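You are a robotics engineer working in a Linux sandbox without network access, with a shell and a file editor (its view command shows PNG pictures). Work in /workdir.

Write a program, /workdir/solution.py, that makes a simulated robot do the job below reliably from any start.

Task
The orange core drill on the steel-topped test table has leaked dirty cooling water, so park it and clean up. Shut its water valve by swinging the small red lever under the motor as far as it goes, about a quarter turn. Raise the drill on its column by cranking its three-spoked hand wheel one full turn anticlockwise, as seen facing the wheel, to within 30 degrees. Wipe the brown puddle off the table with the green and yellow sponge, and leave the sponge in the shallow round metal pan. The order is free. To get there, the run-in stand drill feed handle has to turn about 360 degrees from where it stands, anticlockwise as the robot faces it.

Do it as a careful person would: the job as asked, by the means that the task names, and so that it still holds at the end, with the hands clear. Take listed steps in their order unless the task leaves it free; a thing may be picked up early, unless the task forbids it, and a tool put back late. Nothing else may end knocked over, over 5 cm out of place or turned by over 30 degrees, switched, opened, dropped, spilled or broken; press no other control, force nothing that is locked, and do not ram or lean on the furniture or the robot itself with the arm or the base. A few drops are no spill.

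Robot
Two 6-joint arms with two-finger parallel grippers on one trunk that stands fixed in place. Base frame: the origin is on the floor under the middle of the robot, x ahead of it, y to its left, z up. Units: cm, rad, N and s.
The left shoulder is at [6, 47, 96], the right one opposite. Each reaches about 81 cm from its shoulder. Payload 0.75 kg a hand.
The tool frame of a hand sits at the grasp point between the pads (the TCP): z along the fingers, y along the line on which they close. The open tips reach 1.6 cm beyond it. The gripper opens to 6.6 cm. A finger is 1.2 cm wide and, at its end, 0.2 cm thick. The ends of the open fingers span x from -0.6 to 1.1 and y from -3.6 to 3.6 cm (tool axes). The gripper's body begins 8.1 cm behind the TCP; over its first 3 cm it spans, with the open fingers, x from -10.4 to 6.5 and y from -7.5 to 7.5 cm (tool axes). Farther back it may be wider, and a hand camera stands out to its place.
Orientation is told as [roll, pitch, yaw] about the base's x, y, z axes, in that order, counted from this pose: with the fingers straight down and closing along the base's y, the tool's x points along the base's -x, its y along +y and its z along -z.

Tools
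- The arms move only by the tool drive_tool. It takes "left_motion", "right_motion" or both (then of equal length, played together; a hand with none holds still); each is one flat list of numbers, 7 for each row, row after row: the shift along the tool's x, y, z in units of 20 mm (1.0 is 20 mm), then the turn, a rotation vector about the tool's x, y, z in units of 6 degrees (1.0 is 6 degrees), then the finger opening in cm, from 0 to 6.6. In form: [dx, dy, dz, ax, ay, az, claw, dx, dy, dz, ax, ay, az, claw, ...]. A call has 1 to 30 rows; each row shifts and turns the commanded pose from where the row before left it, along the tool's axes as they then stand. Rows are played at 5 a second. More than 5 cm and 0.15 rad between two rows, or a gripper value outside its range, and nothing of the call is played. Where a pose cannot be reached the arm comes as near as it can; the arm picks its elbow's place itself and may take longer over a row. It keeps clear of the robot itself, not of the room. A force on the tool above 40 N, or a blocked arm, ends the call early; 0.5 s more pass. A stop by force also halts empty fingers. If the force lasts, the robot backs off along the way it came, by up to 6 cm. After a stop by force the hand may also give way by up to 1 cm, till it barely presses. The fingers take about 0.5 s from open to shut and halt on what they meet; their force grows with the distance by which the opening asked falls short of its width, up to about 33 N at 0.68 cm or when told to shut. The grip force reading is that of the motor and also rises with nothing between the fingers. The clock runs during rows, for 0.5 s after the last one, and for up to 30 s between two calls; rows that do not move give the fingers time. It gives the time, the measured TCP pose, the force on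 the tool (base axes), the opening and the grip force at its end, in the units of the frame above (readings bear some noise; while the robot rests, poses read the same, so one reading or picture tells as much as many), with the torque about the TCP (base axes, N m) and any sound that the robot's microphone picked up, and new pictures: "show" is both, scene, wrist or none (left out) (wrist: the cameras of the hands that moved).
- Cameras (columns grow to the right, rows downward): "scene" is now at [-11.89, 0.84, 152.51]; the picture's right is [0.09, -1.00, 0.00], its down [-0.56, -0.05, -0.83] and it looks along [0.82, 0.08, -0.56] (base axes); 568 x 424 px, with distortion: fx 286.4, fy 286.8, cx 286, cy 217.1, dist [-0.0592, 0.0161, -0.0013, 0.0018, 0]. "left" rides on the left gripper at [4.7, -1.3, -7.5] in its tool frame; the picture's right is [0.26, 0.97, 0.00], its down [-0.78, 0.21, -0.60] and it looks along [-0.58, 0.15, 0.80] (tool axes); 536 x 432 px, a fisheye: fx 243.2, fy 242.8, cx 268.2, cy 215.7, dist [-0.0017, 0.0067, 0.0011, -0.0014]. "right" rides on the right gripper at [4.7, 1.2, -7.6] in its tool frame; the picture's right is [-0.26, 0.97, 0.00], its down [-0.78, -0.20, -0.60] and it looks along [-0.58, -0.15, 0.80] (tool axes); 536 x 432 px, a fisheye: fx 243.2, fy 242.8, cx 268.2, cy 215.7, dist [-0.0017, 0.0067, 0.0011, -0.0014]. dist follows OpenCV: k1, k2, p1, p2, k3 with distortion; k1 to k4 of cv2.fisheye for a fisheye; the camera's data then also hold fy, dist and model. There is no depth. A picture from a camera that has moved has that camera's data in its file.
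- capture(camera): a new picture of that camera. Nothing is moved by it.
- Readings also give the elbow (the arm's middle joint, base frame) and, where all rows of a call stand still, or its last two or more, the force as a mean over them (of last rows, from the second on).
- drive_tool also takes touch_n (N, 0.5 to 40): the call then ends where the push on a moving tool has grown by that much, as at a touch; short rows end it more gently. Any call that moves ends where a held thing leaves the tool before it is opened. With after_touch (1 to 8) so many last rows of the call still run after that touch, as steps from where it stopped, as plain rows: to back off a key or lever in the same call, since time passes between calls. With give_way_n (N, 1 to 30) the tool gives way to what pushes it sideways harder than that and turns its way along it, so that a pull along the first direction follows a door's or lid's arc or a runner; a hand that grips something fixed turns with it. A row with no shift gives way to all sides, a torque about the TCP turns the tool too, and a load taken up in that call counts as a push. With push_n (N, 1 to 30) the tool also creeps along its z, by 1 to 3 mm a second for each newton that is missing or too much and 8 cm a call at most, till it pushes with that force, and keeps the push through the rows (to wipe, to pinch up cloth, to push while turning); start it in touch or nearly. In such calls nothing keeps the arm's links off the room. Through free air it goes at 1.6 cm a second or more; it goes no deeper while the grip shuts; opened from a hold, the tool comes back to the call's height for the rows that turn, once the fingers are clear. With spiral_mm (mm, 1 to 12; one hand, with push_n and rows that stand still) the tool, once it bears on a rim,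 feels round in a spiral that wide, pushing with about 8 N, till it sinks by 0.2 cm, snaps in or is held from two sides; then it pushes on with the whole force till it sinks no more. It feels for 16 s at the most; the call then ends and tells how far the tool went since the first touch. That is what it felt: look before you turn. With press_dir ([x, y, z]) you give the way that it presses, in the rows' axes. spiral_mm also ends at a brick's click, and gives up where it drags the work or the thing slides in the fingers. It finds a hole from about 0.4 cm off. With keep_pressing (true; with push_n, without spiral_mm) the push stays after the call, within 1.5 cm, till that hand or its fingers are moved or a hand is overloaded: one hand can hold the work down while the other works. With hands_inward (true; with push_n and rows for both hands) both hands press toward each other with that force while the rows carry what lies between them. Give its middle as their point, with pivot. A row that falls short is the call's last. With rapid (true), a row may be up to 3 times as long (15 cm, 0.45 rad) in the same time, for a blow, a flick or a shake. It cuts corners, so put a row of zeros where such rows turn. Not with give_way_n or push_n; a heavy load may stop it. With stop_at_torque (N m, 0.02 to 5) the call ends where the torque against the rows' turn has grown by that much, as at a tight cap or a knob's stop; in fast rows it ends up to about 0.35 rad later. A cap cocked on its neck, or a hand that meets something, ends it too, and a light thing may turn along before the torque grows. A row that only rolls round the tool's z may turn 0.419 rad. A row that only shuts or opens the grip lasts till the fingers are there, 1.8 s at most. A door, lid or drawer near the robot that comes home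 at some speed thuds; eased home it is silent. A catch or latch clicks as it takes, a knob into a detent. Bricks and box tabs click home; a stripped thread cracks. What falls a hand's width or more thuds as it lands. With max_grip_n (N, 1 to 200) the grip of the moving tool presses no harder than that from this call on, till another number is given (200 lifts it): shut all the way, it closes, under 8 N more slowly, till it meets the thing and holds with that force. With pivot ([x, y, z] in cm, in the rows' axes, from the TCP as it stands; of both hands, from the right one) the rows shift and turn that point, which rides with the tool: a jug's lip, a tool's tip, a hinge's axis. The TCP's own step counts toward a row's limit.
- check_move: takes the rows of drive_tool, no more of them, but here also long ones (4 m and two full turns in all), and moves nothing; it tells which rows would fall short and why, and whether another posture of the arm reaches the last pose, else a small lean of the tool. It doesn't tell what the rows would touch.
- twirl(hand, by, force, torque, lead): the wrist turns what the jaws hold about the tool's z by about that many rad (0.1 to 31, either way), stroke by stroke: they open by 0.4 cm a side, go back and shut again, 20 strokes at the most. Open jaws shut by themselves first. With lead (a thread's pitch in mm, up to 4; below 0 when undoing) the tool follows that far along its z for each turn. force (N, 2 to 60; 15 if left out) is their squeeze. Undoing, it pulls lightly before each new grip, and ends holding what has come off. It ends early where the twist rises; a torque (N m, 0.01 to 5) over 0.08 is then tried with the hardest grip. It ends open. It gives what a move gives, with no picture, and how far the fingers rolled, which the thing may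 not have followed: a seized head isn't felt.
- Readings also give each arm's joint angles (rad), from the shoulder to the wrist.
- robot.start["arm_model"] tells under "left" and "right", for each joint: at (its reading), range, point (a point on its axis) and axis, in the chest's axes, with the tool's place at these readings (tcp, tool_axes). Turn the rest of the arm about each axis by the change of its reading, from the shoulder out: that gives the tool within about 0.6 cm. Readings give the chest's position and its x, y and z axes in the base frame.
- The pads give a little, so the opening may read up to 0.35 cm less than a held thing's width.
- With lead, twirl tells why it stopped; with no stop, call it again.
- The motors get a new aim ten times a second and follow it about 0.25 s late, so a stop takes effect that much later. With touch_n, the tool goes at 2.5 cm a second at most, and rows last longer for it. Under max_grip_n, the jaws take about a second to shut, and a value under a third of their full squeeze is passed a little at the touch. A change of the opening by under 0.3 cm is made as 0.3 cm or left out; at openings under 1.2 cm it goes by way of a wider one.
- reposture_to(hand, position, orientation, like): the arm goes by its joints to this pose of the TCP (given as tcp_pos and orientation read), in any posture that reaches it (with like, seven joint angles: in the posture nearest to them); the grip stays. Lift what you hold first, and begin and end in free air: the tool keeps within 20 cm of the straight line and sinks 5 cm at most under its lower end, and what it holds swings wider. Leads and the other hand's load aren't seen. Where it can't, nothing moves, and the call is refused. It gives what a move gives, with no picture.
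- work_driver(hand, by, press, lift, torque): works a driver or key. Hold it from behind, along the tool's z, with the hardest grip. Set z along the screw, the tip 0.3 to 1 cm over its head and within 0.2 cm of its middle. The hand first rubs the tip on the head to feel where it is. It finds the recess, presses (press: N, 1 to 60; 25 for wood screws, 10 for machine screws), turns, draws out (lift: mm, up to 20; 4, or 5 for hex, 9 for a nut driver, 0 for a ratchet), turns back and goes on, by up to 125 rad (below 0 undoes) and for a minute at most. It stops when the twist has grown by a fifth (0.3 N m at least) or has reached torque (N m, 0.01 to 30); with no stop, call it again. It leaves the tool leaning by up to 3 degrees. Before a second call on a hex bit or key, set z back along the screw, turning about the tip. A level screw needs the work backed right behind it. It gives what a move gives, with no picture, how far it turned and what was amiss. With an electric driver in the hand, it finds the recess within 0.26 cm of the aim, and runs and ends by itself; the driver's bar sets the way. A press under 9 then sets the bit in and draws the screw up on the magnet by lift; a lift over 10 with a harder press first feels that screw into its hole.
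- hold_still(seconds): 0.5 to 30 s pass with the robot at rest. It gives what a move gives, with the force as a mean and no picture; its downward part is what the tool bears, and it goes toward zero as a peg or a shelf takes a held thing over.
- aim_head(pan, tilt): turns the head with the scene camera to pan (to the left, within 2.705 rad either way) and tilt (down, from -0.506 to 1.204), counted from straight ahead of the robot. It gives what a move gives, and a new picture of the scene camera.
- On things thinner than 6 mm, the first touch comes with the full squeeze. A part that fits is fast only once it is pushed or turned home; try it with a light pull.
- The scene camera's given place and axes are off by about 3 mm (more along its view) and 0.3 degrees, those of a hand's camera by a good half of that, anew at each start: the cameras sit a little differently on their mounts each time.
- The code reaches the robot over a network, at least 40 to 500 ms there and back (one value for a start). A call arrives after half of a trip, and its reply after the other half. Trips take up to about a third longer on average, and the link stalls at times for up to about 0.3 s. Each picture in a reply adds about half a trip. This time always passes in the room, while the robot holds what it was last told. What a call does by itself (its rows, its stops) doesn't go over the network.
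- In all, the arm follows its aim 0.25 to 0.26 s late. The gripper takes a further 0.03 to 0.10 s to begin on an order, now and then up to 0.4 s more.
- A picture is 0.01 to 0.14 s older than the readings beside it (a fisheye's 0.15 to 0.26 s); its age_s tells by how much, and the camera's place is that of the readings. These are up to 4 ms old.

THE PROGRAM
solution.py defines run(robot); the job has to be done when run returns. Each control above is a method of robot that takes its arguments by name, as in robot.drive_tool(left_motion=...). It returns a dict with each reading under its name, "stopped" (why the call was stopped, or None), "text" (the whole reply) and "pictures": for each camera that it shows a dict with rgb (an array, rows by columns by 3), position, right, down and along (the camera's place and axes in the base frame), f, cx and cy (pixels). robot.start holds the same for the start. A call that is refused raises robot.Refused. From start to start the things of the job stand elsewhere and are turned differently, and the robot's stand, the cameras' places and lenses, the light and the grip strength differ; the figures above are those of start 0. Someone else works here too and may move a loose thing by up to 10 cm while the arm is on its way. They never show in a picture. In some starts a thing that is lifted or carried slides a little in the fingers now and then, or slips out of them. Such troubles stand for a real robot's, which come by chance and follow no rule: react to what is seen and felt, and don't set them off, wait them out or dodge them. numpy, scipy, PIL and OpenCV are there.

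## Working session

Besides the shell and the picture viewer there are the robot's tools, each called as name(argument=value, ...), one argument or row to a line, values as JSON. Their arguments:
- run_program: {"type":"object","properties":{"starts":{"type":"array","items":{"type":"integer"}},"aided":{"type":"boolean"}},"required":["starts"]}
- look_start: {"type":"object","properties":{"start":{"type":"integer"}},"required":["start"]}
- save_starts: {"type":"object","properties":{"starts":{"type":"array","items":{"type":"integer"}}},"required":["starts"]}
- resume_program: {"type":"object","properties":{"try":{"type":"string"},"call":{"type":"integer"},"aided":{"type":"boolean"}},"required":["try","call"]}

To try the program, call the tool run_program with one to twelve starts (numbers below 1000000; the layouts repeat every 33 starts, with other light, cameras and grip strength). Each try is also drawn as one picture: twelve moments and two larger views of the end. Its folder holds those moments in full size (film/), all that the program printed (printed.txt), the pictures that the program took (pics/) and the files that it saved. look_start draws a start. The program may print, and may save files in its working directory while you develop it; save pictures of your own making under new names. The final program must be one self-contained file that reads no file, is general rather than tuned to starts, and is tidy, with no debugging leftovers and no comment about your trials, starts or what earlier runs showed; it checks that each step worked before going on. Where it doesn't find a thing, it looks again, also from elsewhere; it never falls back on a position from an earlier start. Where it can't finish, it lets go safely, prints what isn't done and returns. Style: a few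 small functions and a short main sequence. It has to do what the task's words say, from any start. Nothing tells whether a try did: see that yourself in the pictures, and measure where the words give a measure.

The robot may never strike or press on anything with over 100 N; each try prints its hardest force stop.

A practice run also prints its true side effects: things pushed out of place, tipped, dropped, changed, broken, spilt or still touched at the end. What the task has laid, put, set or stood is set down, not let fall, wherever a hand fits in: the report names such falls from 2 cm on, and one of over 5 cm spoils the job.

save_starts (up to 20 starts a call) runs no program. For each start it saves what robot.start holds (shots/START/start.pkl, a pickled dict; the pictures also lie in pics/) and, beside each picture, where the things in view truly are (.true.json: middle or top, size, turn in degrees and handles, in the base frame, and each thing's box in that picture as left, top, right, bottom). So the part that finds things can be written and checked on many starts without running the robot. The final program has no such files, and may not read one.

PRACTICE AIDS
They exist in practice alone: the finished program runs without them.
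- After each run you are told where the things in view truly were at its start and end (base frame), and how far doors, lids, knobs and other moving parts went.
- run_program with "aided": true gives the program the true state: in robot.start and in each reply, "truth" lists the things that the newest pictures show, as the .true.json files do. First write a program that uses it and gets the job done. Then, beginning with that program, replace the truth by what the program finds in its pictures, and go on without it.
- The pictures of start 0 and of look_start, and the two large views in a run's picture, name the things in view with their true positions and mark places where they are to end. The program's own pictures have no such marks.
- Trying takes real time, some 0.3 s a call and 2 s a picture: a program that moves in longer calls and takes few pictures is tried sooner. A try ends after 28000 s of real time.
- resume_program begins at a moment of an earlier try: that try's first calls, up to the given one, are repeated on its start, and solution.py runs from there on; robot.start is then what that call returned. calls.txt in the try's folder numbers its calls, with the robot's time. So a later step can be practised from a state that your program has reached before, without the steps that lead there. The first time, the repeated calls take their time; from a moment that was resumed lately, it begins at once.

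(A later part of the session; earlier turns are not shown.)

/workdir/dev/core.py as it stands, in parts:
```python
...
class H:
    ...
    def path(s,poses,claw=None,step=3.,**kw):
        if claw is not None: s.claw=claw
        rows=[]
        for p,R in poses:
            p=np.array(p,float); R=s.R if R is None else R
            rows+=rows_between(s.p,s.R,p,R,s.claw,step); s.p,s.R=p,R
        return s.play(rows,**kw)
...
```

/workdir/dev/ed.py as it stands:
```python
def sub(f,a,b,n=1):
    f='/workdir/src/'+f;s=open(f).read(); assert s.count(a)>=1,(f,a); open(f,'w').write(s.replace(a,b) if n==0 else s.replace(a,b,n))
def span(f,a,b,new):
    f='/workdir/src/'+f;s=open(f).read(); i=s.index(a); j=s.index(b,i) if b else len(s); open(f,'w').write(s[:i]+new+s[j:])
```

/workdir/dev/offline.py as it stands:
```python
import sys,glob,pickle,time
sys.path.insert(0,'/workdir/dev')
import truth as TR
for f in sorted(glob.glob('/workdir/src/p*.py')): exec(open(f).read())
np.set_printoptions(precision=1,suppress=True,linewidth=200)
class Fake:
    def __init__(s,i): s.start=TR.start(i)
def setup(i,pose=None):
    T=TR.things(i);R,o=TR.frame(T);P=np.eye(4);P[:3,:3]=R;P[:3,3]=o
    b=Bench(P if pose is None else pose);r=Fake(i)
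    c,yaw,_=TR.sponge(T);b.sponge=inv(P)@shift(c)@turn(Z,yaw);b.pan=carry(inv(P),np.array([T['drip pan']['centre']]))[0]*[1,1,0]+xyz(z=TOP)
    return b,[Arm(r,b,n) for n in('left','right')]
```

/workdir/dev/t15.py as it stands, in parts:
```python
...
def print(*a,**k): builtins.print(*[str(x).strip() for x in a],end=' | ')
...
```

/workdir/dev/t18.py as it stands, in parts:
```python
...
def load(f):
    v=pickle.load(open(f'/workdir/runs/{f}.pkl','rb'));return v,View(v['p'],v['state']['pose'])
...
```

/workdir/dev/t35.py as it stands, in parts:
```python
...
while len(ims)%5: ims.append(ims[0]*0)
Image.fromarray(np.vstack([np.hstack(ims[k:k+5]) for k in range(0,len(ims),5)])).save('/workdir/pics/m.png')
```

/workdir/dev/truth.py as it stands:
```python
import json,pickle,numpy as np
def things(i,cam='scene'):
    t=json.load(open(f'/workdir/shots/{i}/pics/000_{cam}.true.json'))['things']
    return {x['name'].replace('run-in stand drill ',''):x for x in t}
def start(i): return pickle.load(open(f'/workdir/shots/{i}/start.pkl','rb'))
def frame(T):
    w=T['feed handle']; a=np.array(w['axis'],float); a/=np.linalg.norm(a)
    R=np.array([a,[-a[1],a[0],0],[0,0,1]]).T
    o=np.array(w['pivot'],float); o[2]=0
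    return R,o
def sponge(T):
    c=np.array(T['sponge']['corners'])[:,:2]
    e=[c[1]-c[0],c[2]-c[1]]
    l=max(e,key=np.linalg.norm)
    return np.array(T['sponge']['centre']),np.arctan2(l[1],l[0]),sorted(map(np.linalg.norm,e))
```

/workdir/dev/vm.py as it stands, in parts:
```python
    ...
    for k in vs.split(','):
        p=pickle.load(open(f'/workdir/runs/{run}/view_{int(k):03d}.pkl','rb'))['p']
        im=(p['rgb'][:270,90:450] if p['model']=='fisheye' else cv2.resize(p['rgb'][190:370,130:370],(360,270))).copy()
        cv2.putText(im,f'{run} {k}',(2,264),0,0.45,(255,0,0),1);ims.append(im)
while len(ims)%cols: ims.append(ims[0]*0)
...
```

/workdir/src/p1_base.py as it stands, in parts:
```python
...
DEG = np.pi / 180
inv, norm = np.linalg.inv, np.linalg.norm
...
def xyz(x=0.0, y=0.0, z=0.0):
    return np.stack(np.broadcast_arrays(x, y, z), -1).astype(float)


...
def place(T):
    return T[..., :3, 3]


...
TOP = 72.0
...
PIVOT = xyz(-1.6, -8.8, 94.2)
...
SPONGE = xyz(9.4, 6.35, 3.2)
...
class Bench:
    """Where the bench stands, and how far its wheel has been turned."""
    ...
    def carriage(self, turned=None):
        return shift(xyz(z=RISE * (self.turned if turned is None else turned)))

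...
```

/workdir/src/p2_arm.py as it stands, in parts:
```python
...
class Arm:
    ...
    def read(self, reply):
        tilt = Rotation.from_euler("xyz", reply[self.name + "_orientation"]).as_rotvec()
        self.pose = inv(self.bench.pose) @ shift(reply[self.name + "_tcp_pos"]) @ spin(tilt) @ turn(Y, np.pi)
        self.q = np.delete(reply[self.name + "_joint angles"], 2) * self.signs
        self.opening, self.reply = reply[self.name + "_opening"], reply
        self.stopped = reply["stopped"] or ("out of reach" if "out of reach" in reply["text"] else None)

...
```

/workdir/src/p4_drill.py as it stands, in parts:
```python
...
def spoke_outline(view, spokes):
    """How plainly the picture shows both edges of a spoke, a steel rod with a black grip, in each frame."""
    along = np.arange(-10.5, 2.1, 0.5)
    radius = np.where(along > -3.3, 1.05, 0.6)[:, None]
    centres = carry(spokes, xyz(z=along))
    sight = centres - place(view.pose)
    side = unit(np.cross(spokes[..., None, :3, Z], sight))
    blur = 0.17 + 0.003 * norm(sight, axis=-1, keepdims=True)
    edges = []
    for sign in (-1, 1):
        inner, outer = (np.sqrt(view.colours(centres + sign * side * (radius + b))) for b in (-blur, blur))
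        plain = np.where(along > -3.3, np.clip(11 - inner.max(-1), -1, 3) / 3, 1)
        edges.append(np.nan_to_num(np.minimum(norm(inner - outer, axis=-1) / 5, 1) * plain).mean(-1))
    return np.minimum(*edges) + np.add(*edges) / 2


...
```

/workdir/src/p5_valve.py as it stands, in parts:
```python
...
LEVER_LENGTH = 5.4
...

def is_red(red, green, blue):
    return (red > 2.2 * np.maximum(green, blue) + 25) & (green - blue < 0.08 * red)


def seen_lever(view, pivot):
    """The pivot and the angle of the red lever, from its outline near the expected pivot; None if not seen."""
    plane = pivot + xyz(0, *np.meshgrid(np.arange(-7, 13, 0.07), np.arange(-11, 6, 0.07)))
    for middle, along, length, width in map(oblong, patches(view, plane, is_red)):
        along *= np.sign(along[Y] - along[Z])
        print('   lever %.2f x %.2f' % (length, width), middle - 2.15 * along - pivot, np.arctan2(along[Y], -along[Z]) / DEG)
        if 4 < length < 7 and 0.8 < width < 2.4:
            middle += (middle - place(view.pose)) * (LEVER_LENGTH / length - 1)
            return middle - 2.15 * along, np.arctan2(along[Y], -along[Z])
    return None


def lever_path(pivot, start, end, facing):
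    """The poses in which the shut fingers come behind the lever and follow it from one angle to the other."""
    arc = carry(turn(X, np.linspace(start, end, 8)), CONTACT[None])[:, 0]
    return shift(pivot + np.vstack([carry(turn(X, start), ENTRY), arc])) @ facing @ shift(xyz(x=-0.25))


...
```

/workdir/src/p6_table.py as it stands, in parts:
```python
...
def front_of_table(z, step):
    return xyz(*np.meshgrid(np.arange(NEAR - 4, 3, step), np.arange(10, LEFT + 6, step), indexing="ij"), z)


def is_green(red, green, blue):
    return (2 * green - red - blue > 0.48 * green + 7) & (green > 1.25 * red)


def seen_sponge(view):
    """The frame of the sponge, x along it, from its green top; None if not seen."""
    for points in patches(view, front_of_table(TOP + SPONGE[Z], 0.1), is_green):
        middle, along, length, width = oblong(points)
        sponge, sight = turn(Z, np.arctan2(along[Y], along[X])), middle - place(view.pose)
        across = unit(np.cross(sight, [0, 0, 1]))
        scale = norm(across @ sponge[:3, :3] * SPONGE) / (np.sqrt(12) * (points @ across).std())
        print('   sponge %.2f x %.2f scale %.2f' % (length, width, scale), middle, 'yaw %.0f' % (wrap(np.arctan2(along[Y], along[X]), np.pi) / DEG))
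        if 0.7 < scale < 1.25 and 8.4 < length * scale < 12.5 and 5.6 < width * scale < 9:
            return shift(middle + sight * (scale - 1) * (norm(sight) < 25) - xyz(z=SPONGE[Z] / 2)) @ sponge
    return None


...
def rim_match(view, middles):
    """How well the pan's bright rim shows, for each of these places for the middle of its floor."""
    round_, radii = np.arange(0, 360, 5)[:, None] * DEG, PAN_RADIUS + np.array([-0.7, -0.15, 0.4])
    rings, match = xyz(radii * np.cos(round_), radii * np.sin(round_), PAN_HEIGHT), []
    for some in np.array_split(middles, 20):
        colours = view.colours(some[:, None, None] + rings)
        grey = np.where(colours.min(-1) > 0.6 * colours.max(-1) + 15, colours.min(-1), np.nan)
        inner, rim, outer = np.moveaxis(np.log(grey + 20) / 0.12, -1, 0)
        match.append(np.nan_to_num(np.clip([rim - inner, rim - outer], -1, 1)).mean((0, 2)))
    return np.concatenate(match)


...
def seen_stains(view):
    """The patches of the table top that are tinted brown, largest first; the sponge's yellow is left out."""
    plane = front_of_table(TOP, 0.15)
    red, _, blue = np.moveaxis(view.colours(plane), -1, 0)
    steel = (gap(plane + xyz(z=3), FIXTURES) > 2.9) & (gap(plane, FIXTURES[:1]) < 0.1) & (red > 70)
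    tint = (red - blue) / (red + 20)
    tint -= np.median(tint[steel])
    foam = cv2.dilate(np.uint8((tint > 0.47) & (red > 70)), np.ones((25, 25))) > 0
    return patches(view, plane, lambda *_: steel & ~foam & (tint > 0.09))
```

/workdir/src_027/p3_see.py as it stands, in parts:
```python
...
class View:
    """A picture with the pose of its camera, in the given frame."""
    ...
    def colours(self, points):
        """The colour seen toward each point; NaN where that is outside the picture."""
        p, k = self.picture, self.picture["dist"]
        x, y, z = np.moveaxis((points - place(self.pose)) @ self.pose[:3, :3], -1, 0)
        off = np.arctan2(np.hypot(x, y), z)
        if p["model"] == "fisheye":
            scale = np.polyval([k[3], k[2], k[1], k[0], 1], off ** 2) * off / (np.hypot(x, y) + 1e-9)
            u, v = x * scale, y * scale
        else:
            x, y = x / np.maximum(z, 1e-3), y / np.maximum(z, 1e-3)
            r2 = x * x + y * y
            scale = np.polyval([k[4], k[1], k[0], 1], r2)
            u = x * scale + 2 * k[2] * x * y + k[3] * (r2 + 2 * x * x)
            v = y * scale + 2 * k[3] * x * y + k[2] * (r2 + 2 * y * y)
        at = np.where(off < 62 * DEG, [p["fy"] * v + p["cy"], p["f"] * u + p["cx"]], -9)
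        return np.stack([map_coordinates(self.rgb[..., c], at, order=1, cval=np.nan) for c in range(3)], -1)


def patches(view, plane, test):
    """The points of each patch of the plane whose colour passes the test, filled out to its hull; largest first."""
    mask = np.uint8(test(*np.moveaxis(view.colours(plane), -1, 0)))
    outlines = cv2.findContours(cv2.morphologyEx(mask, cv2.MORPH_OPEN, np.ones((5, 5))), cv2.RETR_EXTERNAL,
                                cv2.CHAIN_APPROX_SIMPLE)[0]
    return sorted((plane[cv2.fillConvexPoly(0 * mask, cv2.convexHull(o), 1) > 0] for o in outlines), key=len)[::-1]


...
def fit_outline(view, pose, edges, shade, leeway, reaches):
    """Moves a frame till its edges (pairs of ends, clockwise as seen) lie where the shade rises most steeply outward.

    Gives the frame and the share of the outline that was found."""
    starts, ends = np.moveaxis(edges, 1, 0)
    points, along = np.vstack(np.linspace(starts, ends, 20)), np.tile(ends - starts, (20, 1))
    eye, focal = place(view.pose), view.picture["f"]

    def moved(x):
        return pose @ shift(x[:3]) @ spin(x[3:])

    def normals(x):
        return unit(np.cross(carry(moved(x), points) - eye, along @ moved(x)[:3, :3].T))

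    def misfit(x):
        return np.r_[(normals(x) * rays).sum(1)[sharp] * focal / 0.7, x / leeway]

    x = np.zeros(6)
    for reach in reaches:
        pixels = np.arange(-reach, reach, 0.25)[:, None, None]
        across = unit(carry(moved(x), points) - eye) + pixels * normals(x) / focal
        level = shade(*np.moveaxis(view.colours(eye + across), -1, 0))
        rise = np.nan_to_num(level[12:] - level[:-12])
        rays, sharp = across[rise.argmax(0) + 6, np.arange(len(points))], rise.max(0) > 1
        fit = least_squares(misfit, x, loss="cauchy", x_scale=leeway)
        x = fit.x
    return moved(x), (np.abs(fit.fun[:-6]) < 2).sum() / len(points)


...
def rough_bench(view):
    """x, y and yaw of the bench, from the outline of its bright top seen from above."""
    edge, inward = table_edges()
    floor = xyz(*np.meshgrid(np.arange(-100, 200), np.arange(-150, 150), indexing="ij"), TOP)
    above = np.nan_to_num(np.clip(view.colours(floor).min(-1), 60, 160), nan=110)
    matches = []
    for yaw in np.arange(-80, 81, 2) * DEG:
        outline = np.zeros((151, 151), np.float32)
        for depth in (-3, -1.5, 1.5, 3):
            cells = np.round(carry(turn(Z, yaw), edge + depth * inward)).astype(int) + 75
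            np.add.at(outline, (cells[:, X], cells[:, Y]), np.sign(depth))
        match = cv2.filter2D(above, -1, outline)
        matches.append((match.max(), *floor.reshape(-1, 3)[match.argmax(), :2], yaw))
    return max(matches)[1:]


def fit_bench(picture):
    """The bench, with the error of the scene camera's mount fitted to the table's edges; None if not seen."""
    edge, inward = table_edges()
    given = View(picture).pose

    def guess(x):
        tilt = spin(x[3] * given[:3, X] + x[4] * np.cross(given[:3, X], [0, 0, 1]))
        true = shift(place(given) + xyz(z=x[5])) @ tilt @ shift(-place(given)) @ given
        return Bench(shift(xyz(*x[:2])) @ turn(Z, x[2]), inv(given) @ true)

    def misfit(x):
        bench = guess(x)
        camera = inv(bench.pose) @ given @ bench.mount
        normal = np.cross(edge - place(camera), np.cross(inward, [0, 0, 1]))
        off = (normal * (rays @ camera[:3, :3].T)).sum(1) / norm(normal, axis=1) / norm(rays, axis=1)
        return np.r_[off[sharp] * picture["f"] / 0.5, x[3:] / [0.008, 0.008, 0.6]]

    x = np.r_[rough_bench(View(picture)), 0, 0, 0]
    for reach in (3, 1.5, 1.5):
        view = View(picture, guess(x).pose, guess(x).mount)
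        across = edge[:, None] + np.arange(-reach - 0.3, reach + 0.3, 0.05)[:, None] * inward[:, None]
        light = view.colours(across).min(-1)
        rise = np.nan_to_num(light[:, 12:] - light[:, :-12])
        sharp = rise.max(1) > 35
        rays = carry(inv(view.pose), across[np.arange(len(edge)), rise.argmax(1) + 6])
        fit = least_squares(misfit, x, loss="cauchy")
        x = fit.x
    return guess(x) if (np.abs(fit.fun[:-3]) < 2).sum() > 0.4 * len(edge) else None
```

```bash
cd /workdir; echo "== 2"; grep -nE "valve|lever|^\(array" runs/030_start2/log.txt | cut -c1-190 | head -70; echo == 26;  grep -nE "valve|lever|^\(array" runs/030_start26/log.txt | cut -c1-190 | head -40
```

```text
== 2
75:(array([-15. , -15. , -30. ,  -1. ,  21.7,   3. ]), array([ 13.,  48.,  81.,  32., -60., 125.]))
76: 92.6 r travel<shut_valve< n1 [-19.8   3.9 122. ] lag [-1.2 -0.4  2.2] F [17  9 -3] op 6.6 [ 28  18 103  14 -82  -7] valve 80.0 
77: 94.4 r travel<shut_valve< n1 [-13.7  -0.6 103.9] lag [-0.  -0.1  0. ] F [2 1 5] op 6.6 [ 24  24 111  23 -61  68] valve 80.0 
78: 95.8 r travel<shut_valve< n1 [-7.4 -6.9 96.2] lag [ 0.2 -0.1  1. ] F [-14  -5   7] op 6.6 [ 19  43  95  36 -69 125] valve 80.0 
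79: 96.8 r move<shut_valve<ca n2 [-6.3 -7.2 97.4] lag [ 0.3 -0.2  0.9] F [-17  -5   6] op 6.6 [ 19  44  92  36 -68 125] valve 80.0 
80:      view 8 right hand_view<shut_valve<carry_out valve 80.0
81:   lever 5.00 x 1.22 [0.  1.8 0.2] 12.528808580138422
82: 98.0 r move<shut_valve<ca n2 [-5.4 -5.7 97.8] lag [0.2 0.2 0.8] F [-18  -8   6] op 6.6 [ 20  45  87  38 -66 122] valve 80.0 
83:      view 9 right hand_view<shut_valve<carry_out valve 80.0
84:   lever 5.10 x 1.39 [-0.   0.3 -0.3] 12.528808153737625
85: 99.8 r grip<push_lever<sh n3 [-5.3 -5.5 97.7] lag [0.2 0.  0.9] F [-13  -5   4] op 0.0 [ 20  45  87  38 -66 122] valve 80.0 
86:101.2 r move<push_lever<sh n4 [-2.2 -8.1 96.8] lag [ 0.2 -0.1  1.1] F [-20  -5   6] op 0.0 [ 16  50  80  35 -62 123] valve 80.0 
87:102.5 r move<push_lever<sh n3 [ 0.2 -8.7 97.5] lag [ 0.1 -0.1  1.1] F [-22  -5   6] op 0.0 [ 15  52  73  35 -58 121] valve 79.4 
88:108.0 r push_lever<shut_va n25 [  0.4  -3.9 101. ] lag [-0.2  0.1  3.3] F [-30  -8   0] op 0.0 [ 14  54  69  15 -62 131] valve -0.0 
89:109.4 r push_lever<shut_va n4 [ 0.5 -5.2 97.2] lag [-0.3  0.   3.4] F [ 22   5 -11] op 0.0 [ 15  54  72  21 -59 128] valve 0.0 
90:110.8 r push_lever<shut_va n4 [-4.1 -4.9 95.2] lag [-0.3  0.1  3.5] F [ 20   5 -12] op 0.0 [ 16  50  86  21 -68 131] valve 0.0 
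91:112.4 r grip<push_lever<sh n3 [-4.2 -4.9 95.3] lag [-0.2  0.1  3.5] F [ 16   4 -11] op 6.6 [ 16  50  87  21 -68 131] valve 0.0 
92:114.2 r move<shut_valve<ca n6 [-4.6 -5.6 97.6] lag [-0.1  0.1  3.9] F [-2  0 -9] op 6.6 [ 20  47  85  38 -65 122] valve 0.0 
93:      view 10 right hand_view<shut_valve<carry_out valve 0.0
94:   lever 4.58 x 2.27 [-0.  -3.3  3.8] 90.00001089267678
95:116.3 r move<shut_valve<ca n7 [ -3.2  -8.4 100.5] lag [ 0.6 -1.9  6. ] F [-3  2 -1] op 6.6 [ 16  43  84  37 -59 121] valve 0.0 STOP 7 : F at 58 N 
96:      view 11 right hand_view<shut_valve<carry_out valve 0.0
97:   lever 7.35 x 1.60 [-0.   4.5 -4.9] 91.90915243918697
98:   lever 3.67 x 1.01 [-0.   0.2 -0.7] 90.00000385068836
99:   lever 0.67 x 0.45 [ 0.   2.7 -0.8] 89.9999969625361
100:   lever 0.41 x 0.34 [-0.  -2.6 -0.4] 90.0
101:   lever 0.34 x 0.34 [-0. -3. -2.] 89.99999715386915
102:      view 12 right hand_view<shut_valve<carry_out valve 0.0
103:   lever 7.14 x 1.58 [ 0.   2.5 -3.4] 91.24535937691259
104:   lever 3.25 x 1.04 [-0.  -1.9  0.6] 89.99999874161517
105:   lever 0.67 x 0.52 [ 0.  -4.1  0.7] 90.00000230772012
106:   lever 0.41 x 0.34 [-0.   0.8  0.6] 90.00000000000001
107:   lever 0.41 x 0.34 [-0.  -4.8  1. ] 90.0
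108:   lever 0.34 x 0.34 [-0.  -1.1  1.4] 0.0
109:117.9 r move<shut_valve<ca n4 [ -3.4  -8.9 100.9] lag [-0.1 -1.4  2.7] F [ 13  10 -15] op 6.5 [ 15  42  86  33 -59 123] valve 0.0 
110:119.2 r move<shut_valve<ca n2 [ -3.4  -9.7 101.6] lag [-0.1 -1.7  3.5] F [ 2  1 -2] op 6.6 [ 15  41  86  34 -59 122] valve 0.0 STOP 2 : F at 40 N 
111:      view 13 right hand_view<shut_valve<carry_out valve 0.0
112:   lever 6.71 x 1.48 [ 0.   4.9 -4.6] 91.46880125919944
113:121.1 r move<shut_valve<ca n6 [-5.7 -5.5 98.9] lag [-0.1  0.1 -1.3] F [ 2 -1  6] op 6.6 [ 20  44  88  38 -67 122] valve 0.0 
114:122.1 r move<shut_valve<ca n2 [-5.8 -5.4 97.3] lag [-0.1  0.1 -1. ] F [-7 -4  6] op 6.6 [ 21  45  88  38 -67 122] valve 0.0 
115:      view 14 right hand_view<shut_valve<carry_out valve 0.0
116:   lever 4.40 x 1.80 [-0.  -3.4  2.8] 89.99999579029476
117:124.6 r move<shut_valve<ca n9 [ -3.2  -9.9 101. ] lag [ 0.2 -0.6  3. ] F [-26   0 -16] op 6.6 [ 15  42  86  34 -59 123] valve 0.0 
118:125.6 r move<shut_valve<ca n1 [ -3.2  -9.9 101.2] lag [ 0.5 -1.1  3.4] F [4 3 0] op 6.6 [ 15  42  85  35 -60 123] valve 0.0 STOP 1 : F at 40 N 
119:      view 15 right hand_view<shut_valve<carry_out valve 0.0
120:   lever 7.00 x 1.54 [ 0.   5.2 -4.3] 91.68468429403136
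121:Trying again to shut the water valve: the water valve is not shut.
123:(array([-15. , -15. , -30. ,  -1. ,  21.7,   3. ]), array([ 13.,  48.,  81.,  32., -60., 125.]))
124:128.6 r travel<shut_valve< n1 [-7.3 -7.2 96.3] lag [0.2 0.2 0.9] F [-14  -7   7] op 6.6 [ 19  43  95  36 -69 125] valve 0.0 
125:129.6 r move<shut_valve<ca n2 [-6.3 -7.3 97.3] lag [ 0.3 -0.   0.8] F [-17  -5   6] op 6.6 [ 19  44  92  36 -67 125] valve 0.0 
126:      view 16 right hand_view<shut_valve<carry_out valve 0.0
127:   lever 3.01 x 1.73 [ 0.  -0.9  3.1] 90.00000725802431
128:   lever 3.51 x 1.13 [0.  1.  0.2] 90.00000684045405
129:   lever 0.95 x 0.76 [ 0.  -3.2  3.2] 90.00000975363702
130:   lever 0.68 x 0.41 [ 0.  -0.1  5.9] 6.367535834361152e-06
131:   lever 0.47 x 0.47 [ 0.  -4.   2.8] 90.00000143740262
132:   lever 0.34 x 0.34 [-0.  -0.8  4.7] -0.0
133:130.9 r move<shut_valve<ca n3 [-6.8 -9.2 97.2] lag [-0.1 -0.3  3. ] F [ 17   6 -10] op 6.6 [ 17  42  95  34 -67 126] valve 0.0 
134:131.7 r move<shut_valve<ca n1 [-6.9 -9.2 98.2] lag [-0.1 -0.2  3.1] F [ 16   5 -10] op 6.6 [ 17  41  95  34 -67 127] valve 0.0 
135:      view 17 right hand_view<shut_valve<carry_out valve 0.0
136:   lever 3.37 x 1.03 [ 0.   2.8 -0.8] 90.00000093890667
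137:   lever 0.86 x 0.65 [ 0.  -0.4  2.2] 90.00000226418204
138:   lever 0.59 x 0.53 [0.  3.5 4.4] 6.558848044948863e-06
139:   lever 0.34 x 0.34 [-0.   0.6  4.6] -4.9899313279209e-06
140:133.2 r move<shut_valve<ca n4 [-7.3 -7.4 97. ] lag [0.1 0.3 0.9] F [-14  -7   7] op 6.6 [ 19  43  94  36 -69 126] valve 0.0 
141:      view 18 right hand_view<shut_valve<carry_out valve 0.0
142:   lever 3.28 x 1.02 [0.  1.1 0.2] 90.00000040103515
143:   lever 1.08 x 0.51 [0.  0.2 4.8] -44.99999239949225
144:   lever 0.70 x 0.64 [0.  0.9 4.8] 2.8345320520644172e-06
145:   lever 0.79 x 0.55 [0.  1.7 5.2] -2.27871135992922e-07
== 26
74:(array([-15. ,   0. ,   0. ,  -1. ,  25.9,   3. ]), array([ 20.,  43.,  79.,  53., -46., 138.]))
75: 95.6 r travel<shut_valve< n1 [-19.6   3.6 121.7] lag [-1.2 -0.5  2.4] F [16 10 -4] op 6.6 [ 34  21  98  19 -80 -14] valve 80.0 
76: 97.4 r travel<shut_valve< n1 [-13.9  -1.1 104.5] lag [ 0.  -0.2  0. ] F [2 1 4] op 6.6 [ 30  23 107  35 -53  70] valve 80.0 
77: 99.0 r travel<shut_valve< n1 [-7.6 -6.6 97.9] lag [ 0.2 -0.2  0.9] F [-14  -7   3] op 6.6 [ 27  36  92  56 -53 138] valve 80.0 
78:100.0 r move<shut_valve<ca n2 [-6.5 -7.2 98.9] lag [0.3 0.  0.9] F [-17  -7   3] op 6.6 [ 25  37  89  56 -52 138] valve 80.0 
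79:      view 8 right hand_view<shut_valve<carry_out valve 80.0
80:   lever 4.81 x 1.15 [ 0.  -0.4 -0.3] 11.309941288921731
81:101.1 r move<shut_valve<ca n2 [-4.9 -7.9 98.2] lag [0.2 0.1 0.9] F [-18  -5   4] op 6.6 [ 24  39  85  55 -50 138] valve 80.0 
82:      view 9 right hand_view<shut_valve<carry_out valve 80.0
83:   lever 5.50 x 1.28 [ 0.   0.1 -0. ] 11.309932367337437
84:102.8 r grip<push_lever<sh n3 [-4.8 -7.9 98.1] lag [0.2 0.1 1. ] F [-13  -5   4] op 0.0 [ 24  40  85  55 -50 138] valve 80.0 
85:103.9 r move<push_lever<sh n3 [ -2.8 -10.2  97.3] lag [ 0.3 -0.   0.9] F [-17  -4   5] op 0.0 [ 21  42  82  51 -48 140] valve 80.0 
86:105.1 r move<push_lever<sh n3 [ -0.4 -11.   97.2] lag [ 0.3 -0.   0.9] F [-20  -6   4] op 0.0 [ 19  46  76  52 -44 137] valve 80.0 
87:110.6 r push_lever<shut_va n25 [ -0.   -5.9 100.9] lag [-0.   0.2  2.6] F [-24  -7   1] op 0.0 [ 19  47  75  24 -48 157] valve -0.0 
88:112.2 r push_lever<shut_va n5 [ 0.2 -7.2 97.6] lag [-0.2  0.   2.3] F [13  3 -4] op 0.0 [ 19  47  76  35 -43 151] valve 0.0 
89:113.5 r push_lever<shut_va n4 [-4.6 -6.8 95.9] lag [-0.3  0.   3.4] F [18  7 -9] op 0.0 [ 21  41  90  34 -50 154] valve 0.0 
90:115.1 r grip<push_lever<sh n3 [-4.8 -6.7 95.9] lag [-0.2 -0.1  3.4] F [19  6 -8] op 6.6 [ 21  41  90  34 -50 154] valve 0.0 
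91:117.1 r move<shut_valve<ca n6 [-5.2 -7.5 98.2] lag [-0. -0.  4.] F [ 0 -2 -8] op 6.6 [ 25  39  86  55 -51 138] valve 0.0 
92:      view 10 right hand_view<shut_valve<carry_out valve 0.0
93:   lever 5.44 x 1.18 [-0.  -0.1  0.1] 90.00000079740617
```

```bash
cd /workdir; cat > dev/vf.py <<'E'
"""vf.py cols run:view,view ... -> pics/m.png (whole saved views)"""
import sys,pickle,numpy as np,cv2
from PIL import Image
cols=int(sys.argv[1]);ims=[]
for a in sys.argv[2:]:
    run,vs=a.split(':')
    for k in vs.split(','):
        p=pickle.load(open(f'/workdir/runs/{run}/view_{int(k):03d}.pkl','rb'))['p']
        im=cv2.resize(p['rgb'],(536,432)).copy()
        cv2.putText(im,f'{run} {k}',(2,424),0,0.45,(255,0,0),1);ims.append(im)
while len(ims)%cols: ims.append(ims[0]*0)
Image.fromarray(np.vstack([np.hstack(ims[k:k+cols]) for k in range(0,len(ims),cols)])).save('/workdir/pics/m.png')
E
python3 dev/vf.py 3 030_start4:8,9,10 030_start2:9,10,16
```

```text
(no output)
```

View /workdir/pics/m.png

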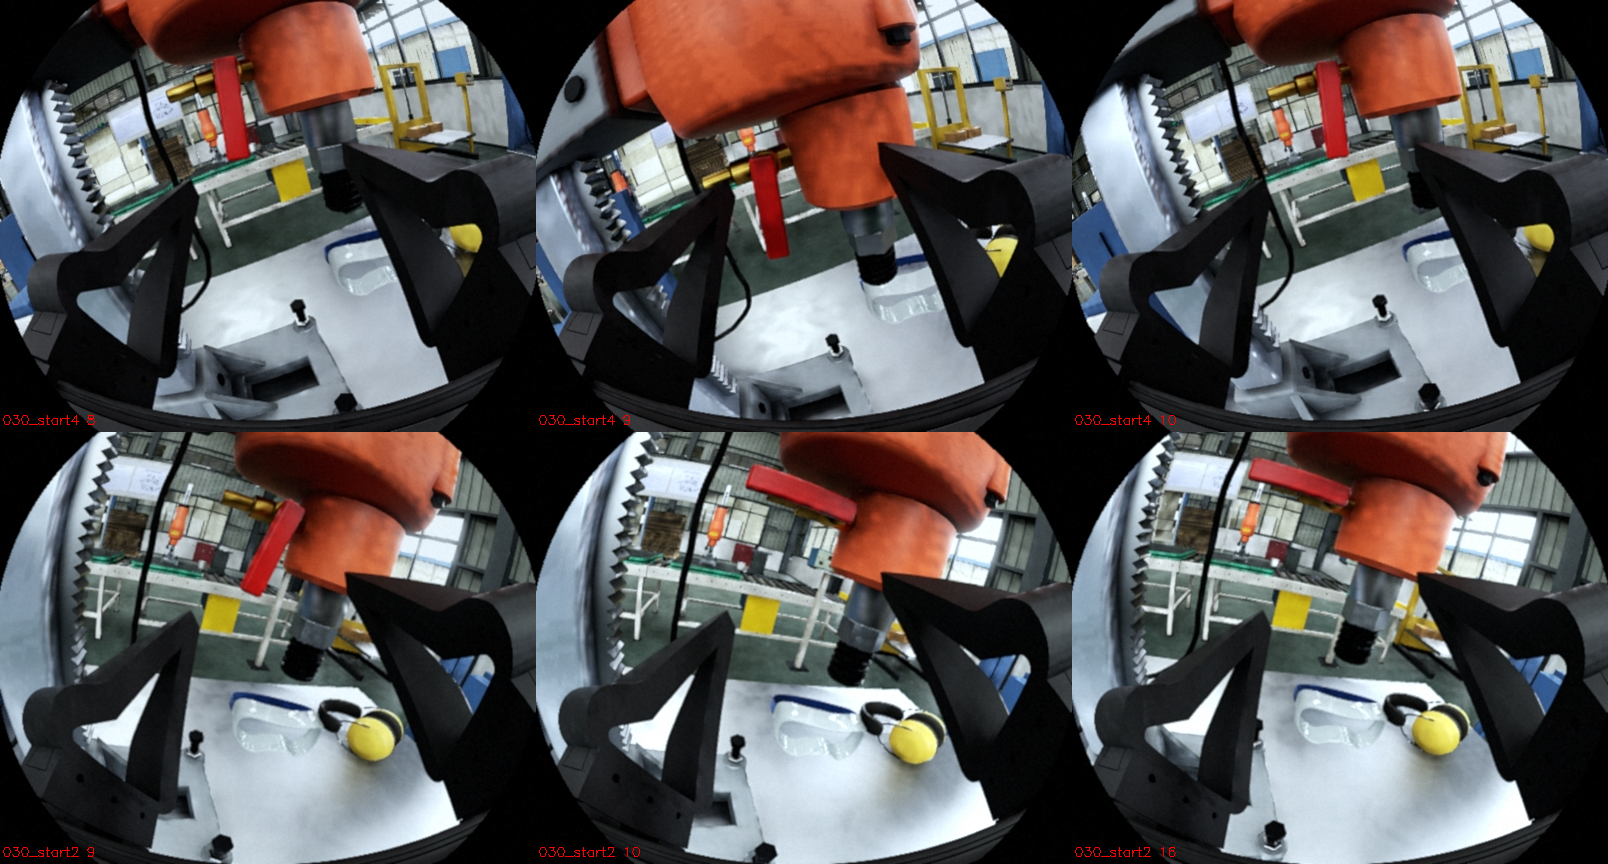

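```bash
cd /workdir; cat > dev/t40.py <<'E'
exec(open('/workdir/dev/offline.py').read())
from PIL import Image
V=[]
for f in sorted(glob.glob('/workdir/runs/*/view_*.pkl')):
    d=pickle.load(open(f,'rb'))
    if 'valve' in d['who'] and d['p']['model']=='fisheye': V.append((f[14:-4],d))
print(len(V)); 
import collections
print(collections.Counter(n.split('/')[0] for n,_ in V))
print(V[-1][1]['truth'].get('water valve'), V[-1][1]['state'].keys())
pickle.dump(V,open('/workdir/dev/valve_views.pkl','wb'))
E
python3 dev/t40.py; ls runs | wc -l
```

```text
60
Counter({'030_start2': 16, '030_start4': 16, '030_start6': 5, '028_start13': 3, '028_start20': 3, '030_start26': 3, '017_start0': 2, '018_start6': 2, '019_start28': 2, '028_start28': 2, '028_start5': 2, '030_start28': 2, '030_start9': 2})
{'name': 'run-in stand drill water valve', 'centre': [73.3, -35.9, 103.0], 'handles': [[73.3, -34.5, 103.0]], 'moves': 'turns', 'axis': [-1.0, 0.0, 0.0], 'pivot': [73.4, -38.0, 102.9], 'now': 0.0, 'shut_open': [0.0, 80.0]} dict_keys(['pose', 'mount', 'turned', 'pan', 'sponge', 'puddle'])
57
```

```bash
cd /workdir; cat > dev/t41.py <<'E'
import pickle,numpy as np,cv2
from PIL import Image
V=pickle.load(open('/workdir/dev/valve_views.pkl','rb'))
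seen={};ims=[]
for n,d in V:
    run=n.split('/')[0];k=(run,d['truth'].get('water valve',{}).get('now',0)>40)
    if k in seen: continue
    seen[k]=1
    rgb=d['p']['rgb'][:260,110:430].astype(np.float32);r,g,b=np.moveaxis(cv2.GaussianBlur(rgb,(0,0),1),-1,0)
    m=(r>2.2*np.maximum(g,b)+25)
    h=(g-b)/r
    c=cv2.applyColorMap(np.uint8(np.clip((h+0.1)/0.35,0,1)*255),cv2.COLORMAP_JET)[...,::-1]
    im=np.where(m[...,None],c,rgb*0.5).astype(np.uint8).copy()
    cv2.putText(im,n[:11]+n[-3:],(2,254),0,0.45,(255,255,255),1);ims.append(im)
    hist,e=np.histogram(h[m],np.arange(-0.15,0.35,0.025));print(n,hist)
while len(ims)%6: ims.append(ims[0]*0)
Image.fromarray(np.vstack([np.hstack(ims[k:k+6]) for k in range(0,len(ims),6)])).save('/workdir/pics/m.png')
E
python3 dev/t41.py | cut -c1-200 | head -50
```

```text
017_start0/view_002 [   0    0    0    0    0    0 1587  315  174  669  654  468 2821 2610
   61   18    6    4    2]
017_start0/view_003 [   0    0    0    0    0    0 2051  237  515 1075  720  679 2299 3540
   26    4    0    0    0]
018_start6/view_002 [   0    0   10   16   38  503  640 1221 1466  245  260  577 1395   69
    0    0    0    0    0]
018_start6/view_003 [   0    0    0    0   11  391  358 1455 1851  231  252  699 1490  101
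    0    0    0    0    0]
019_start28/view_002 [   0    0    0    0    0    0 1794  345  160  224  481 1644 3723 2076
   21    5    5    1    3]
019_start28/view_003 [   0    0    0    0    0    4 2226  283  156  280  874 1825 2779 2746
   15    0    0    0    0]
028_start13/view_008 [   0    0    0    0    0  587 1159   89  303 1412  783 2019 5148 1444
    5    9    4    6    3]
028_start13/view_010 [   0    0    0    0    0 2134  277  182 1331  830  497  866 4277  530
   12    3    0    0    0]
028_start20/view_008 [   0    0    0    0    0  193 1731  132  194  846 1187 2435 4975 1280
    9    3    0    0    0]
028_start20/view_009 [   0    0    0    0    0 1314  883  167  635 1708 1148 2205 4173  831
   14    3    2    0    0]
028_start28/view_008 [   0    0    0    0    0    0 1866  320  203  384 1040 1453 3597 1798
   47   13    2    4    0]
028_start28/view_009 [   0    0    0    0    0    1 2265  340  133  523 1149 1746 3443 1980
    8    3    0    0    0]
028_start5/view_008 [   0    0    0    0    0 1140  950   67  157  855 1497 1290 4504  671
   30    7    4    3    3]
028_start5/view_009 [   0    0    0    0    5 1720  619   70  193  910 1951 1312 4238  598
   11    5    0    0    0]
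030_start2/view_008 [   0    0    0    0    0 1169  843  124 1578 1211  541  395 1255  235
    5    1    0    0    0]
030_start2/view_010 [   0    0    0    0    2 2025  377 1000 1995 1123  540  706 1806  149
    6    4    3    0    0]
030_start26/view_008 [   0    0    0    0    0  633  924   83  215  809  761 1739 5838 1934
   16    7    5    7   12]
030_start26/view_010 [   0    0    0    0    1 1353  858  241 1065 1702  890 1085 4851 1327
   11    1    0    0    0]
030_start28/view_008 [   0    0    0    0    0    0 1721  386  229  451  968 1152 3181 2168
   23    9    4    4    0]
030_start28/view_009 [   0    0    0    0    1    3 2289  338  168  472 1046 1497 3123 2367
   11    5    0    0    0]
030_start4/view_008 [   0    0    0    0    2 1708  783 1579  678  188  181  568 2651  194
    3    0    0    0    0]
030_start6/view_003 [   0    2   16   35   54  376 1010  132  971  548  200  470 1174   95
    0    0    0    0    0]
030_start6/view_005 [   0    4    8   19   36  398 1351  237  333 1229  899 1548 3795 2823
    2    0    0    0    0]
030_start9/view_008 [   0    0    0    0   18 1212  382   74  282  948 1438 3383 4747   55
   12    4    2    3    0]
030_start9/view_009 [   0    0    0    0   50 1755  319  133  465 1715 1938 4024 3262   18
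    2    1    0    0    0]
```

View /workdir/pics/m.png

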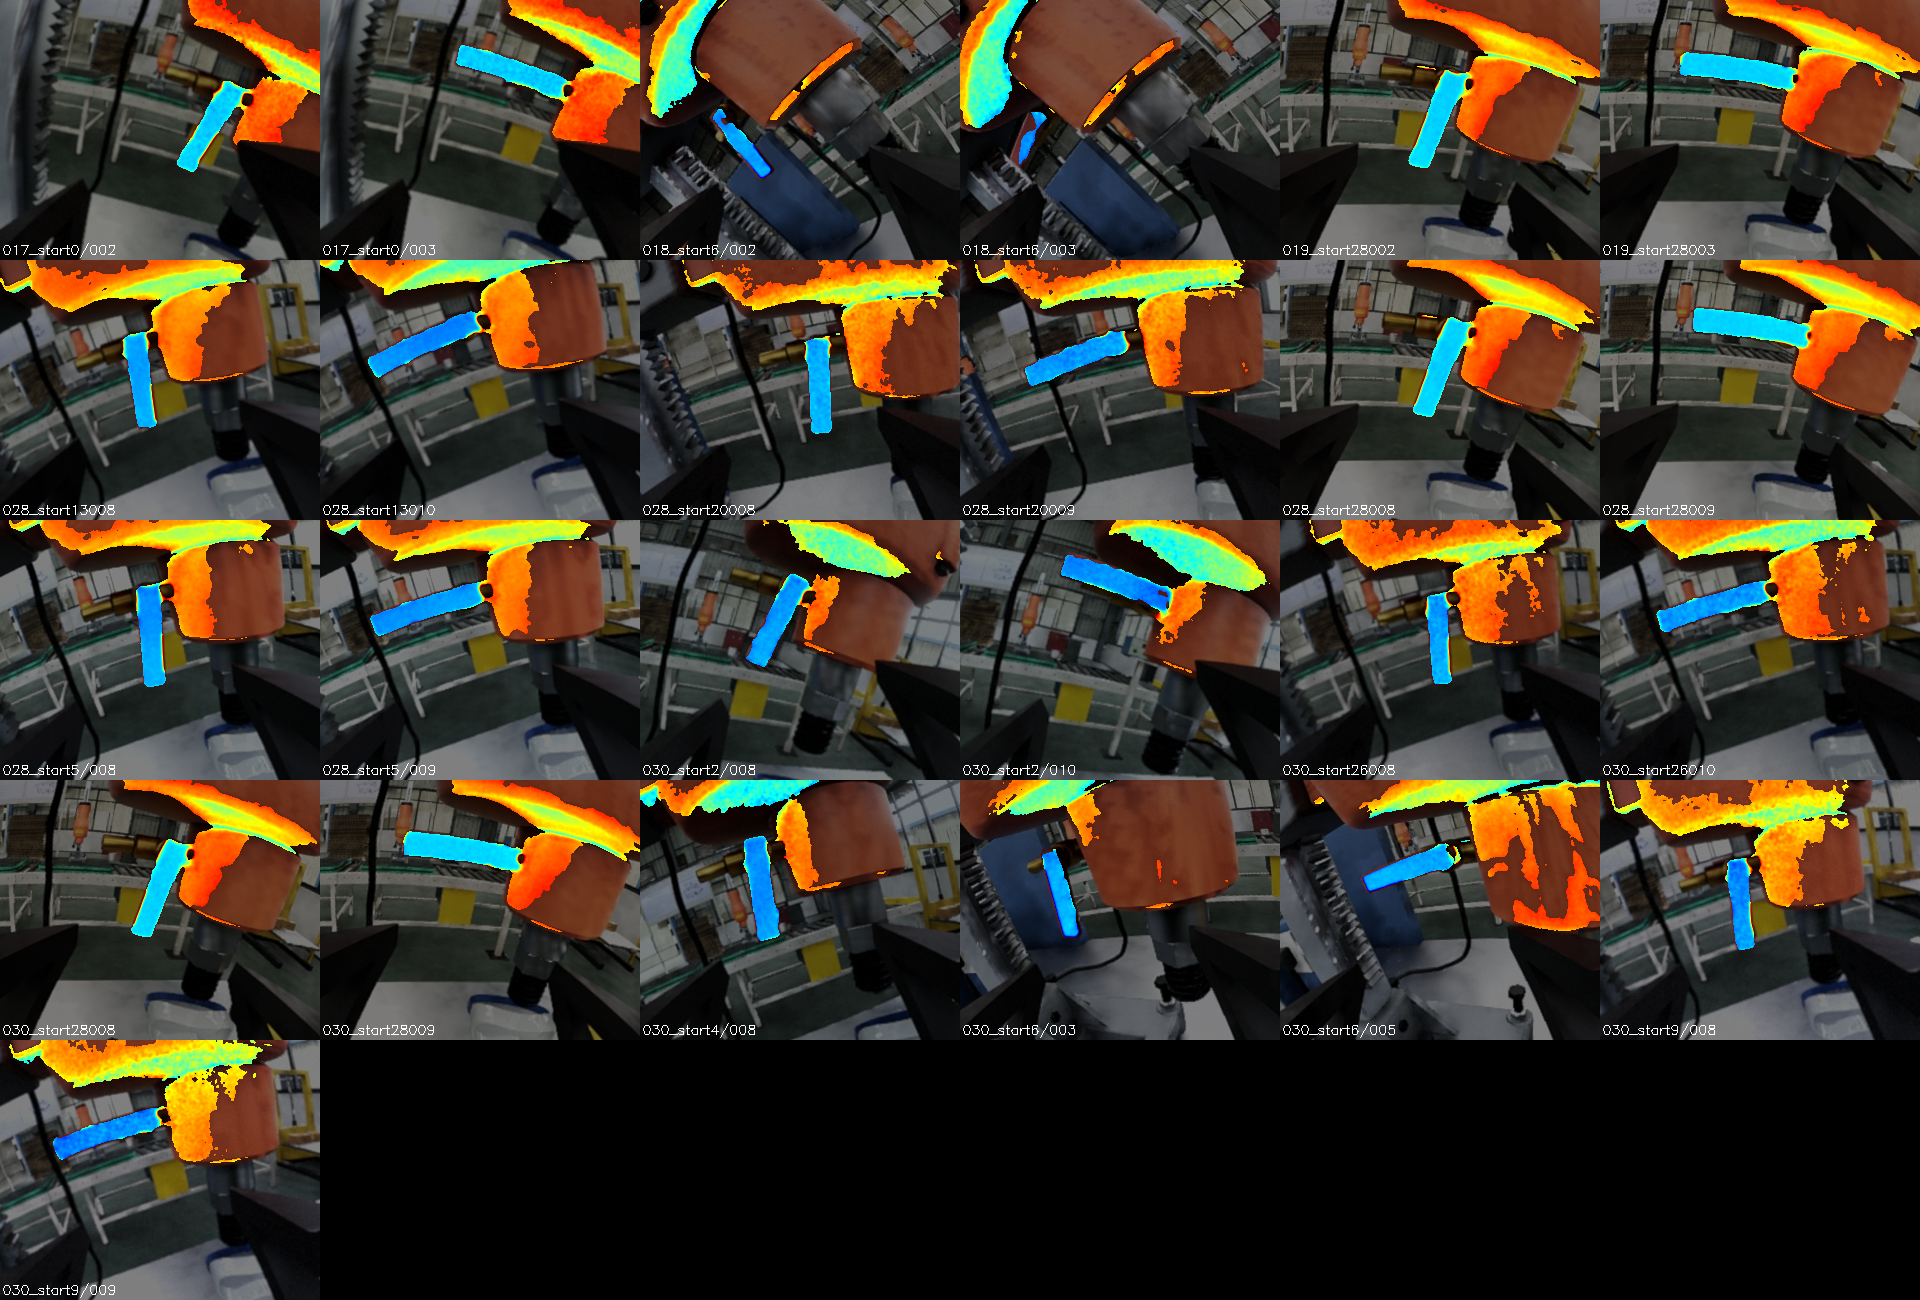

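```bash
cd /workdir; cp -r src src_030; cat > dev/x1.py <<'E'
import sys; sys.path.insert(0,'/workdir/dev')
from ed import *
span('p3_see.py','def patches(','    outlines =','''def patches(plane, mask):
    """The points of each patch of the plane that the mask marks, filled out to its hull; largest first."""
    mask = np.uint8(mask)
''')
sub('p3_see.py','''        return np.stack([map_coordinates(self.rgb[..., c], at, order=1, cval=np.nan) for c in range(3)], -1)
''','''        return np.array([map_coordinates(self.rgb[..., c], at, order=1, cval=np.nan) for c in range(3)])
''')
sub('p3_see.py','"""The colour seen toward each point;','"""The red, green and blue seen toward each point;')
sub('p3_see.py','level = shade(*np.moveaxis(view.colours(eye + across), -1, 0))','level = shade(*view.colours(eye + across))')
sub('p3_see.py','view.colours(floor).min(-1)','view.colours(floor).min(0)')
sub('p3_see.py','view.colours(across).min(-1)','view.colours(across).min(0)')
sub('p4_drill.py','inner.max(-1)','inner.max(0)')
sub('p4_drill.py','norm(inner - outer, axis=-1)','norm(inner - outer, axis=0)')
span('p5_valve.py','def is_red(','def lever_path(','''def seen_lever(view, pivot):
    """The pivot and the angle of the lever, the purest red near the expected pivot; None if not seen."""
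    plane = pivot + xyz(0, *np.meshgrid(np.arange(-7, 13, 0.07), np.arange(-11, 6, 0.07)))
    red, green, blue = view.colours(plane)
    orange = np.where(red > 2.2 * np.maximum(green, blue) + 25, (green - blue) / (red + 1), 1)
    purest = min(np.quantile(orange, 0.008), 0.05)
    for middle, along, length, width in map(oblong, patches(plane, orange < purest + 0.03)):
        along *= np.sign(along[Y] - along[Z])
        found = middle + (middle - place(view.pose)) * (LEVER_LENGTH / length - 1) - 2.15 * along
        print('   lever %.2f x %.2f' % (length, width), found - pivot, np.arctan2(along[Y], -along[Z]) / DEG)
        if 4 < length < 7 and 0.7 < width < 2 and abs(found - pivot)[Z] < 2.5:
            return found, np.arctan2(along[Y], -along[Z])
    return None


''')
sub('p6_table.py','''def is_green(red, green, blue):
    return (2 * green - red - blue > 0.48 * green + 7) & (green > 1.25 * red)


''','')
sub('p6_table.py','''    for points in patches(view, front_of_table(TOP + SPONGE[Z], 0.1), is_green):
''','''    plane = front_of_table(TOP + SPONGE[Z], 0.1)
    red, green, blue = view.colours(plane)
    for points in patches(plane, (2 * green - red - blue > 0.48 * green + 7) & (green > 1.25 * red)):
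''')
sub('p6_table.py','colours.min(-1) > 0.6 * colours.max(-1) + 15, colours.min(-1), np.nan','colours.min(0) > 0.6 * colours.max(0) + 15, colours.min(0), np.nan')
sub('p6_table.py','np.moveaxis(view.colours(plane), -1, 0)','view.colours(plane)')
sub('p6_table.py','patches(view, plane, lambda *_: steel & ~foam & (tint > 0.09))','patches(plane, steel & ~foam & (tint > 0.09))')
E
python3 dev/x1.py; grep -n "colours" src/*.py | cut -c1-170
cat > dev/t42.py <<'E'
exec(open('/workdir/dev/offline.py').read())
import builtins
V=pickle.load(open('/workdir/dev/valve_views.pkl','rb'))
for n,d in V:
    s=d['state'];b=Bench(s['pose']);b.turned=s['turned']
    v=View(d['p'],b.pose,d['mount']);piv=PIVOT+place(b.carriage())
    out=[];print=lambda *a,**k: out.append(a)
    r=seen_lever(v,piv);print=builtins.print
    t=d['truth'].get('water valve',{}).get('now',np.nan)
    print(n[:11],n[-3:],'true %.0f'%(90-t),'none' if r is None else '%s %.1f'%(r[0]-piv,r[1]/DEG),len(out),out[-1][0] if out else '')
E
python3 dev/t42.py
```

```text
src/p3_see.py:12:    def colours(self, points):
src/p3_see.py:67:        level = shade(*view.colours(eye + across))
src/p3_see.py:106:    above = np.nan_to_num(np.clip(view.colours(floor).min(0), 60, 160), nan=110)
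src/p3_see.py:139:        light = view.colours(across).min(0)
src/p4_drill.py:19:        inner, outer = (np.sqrt(view.colours(centres + sign * side * (radius + b))) for b in (-blur, blur))
src/p5_valve.py:10:    red, green, blue = view.colours(plane)
src/p6_table.py:10:    red, green, blue = view.colours(plane)
src/p6_table.py:42:        colours = view.colours(some[:, None, None] + rings)
src/p6_table.py:43:        grey = np.where(colours.min(0) > 0.6 * colours.max(0) + 15, colours.min(0), np.nan)
src/p6_table.py:68:    red, _, blue = view.colours(plane)Traceback (most recent call last):
  File "/workdir/dev/t42.py", line 6, in <module>
    v=View(d['p'],b.pose,d['mount']);piv=PIVOT+place(b.carriage())
                         ~^^^^^^^^^
KeyError: 'mount'
```

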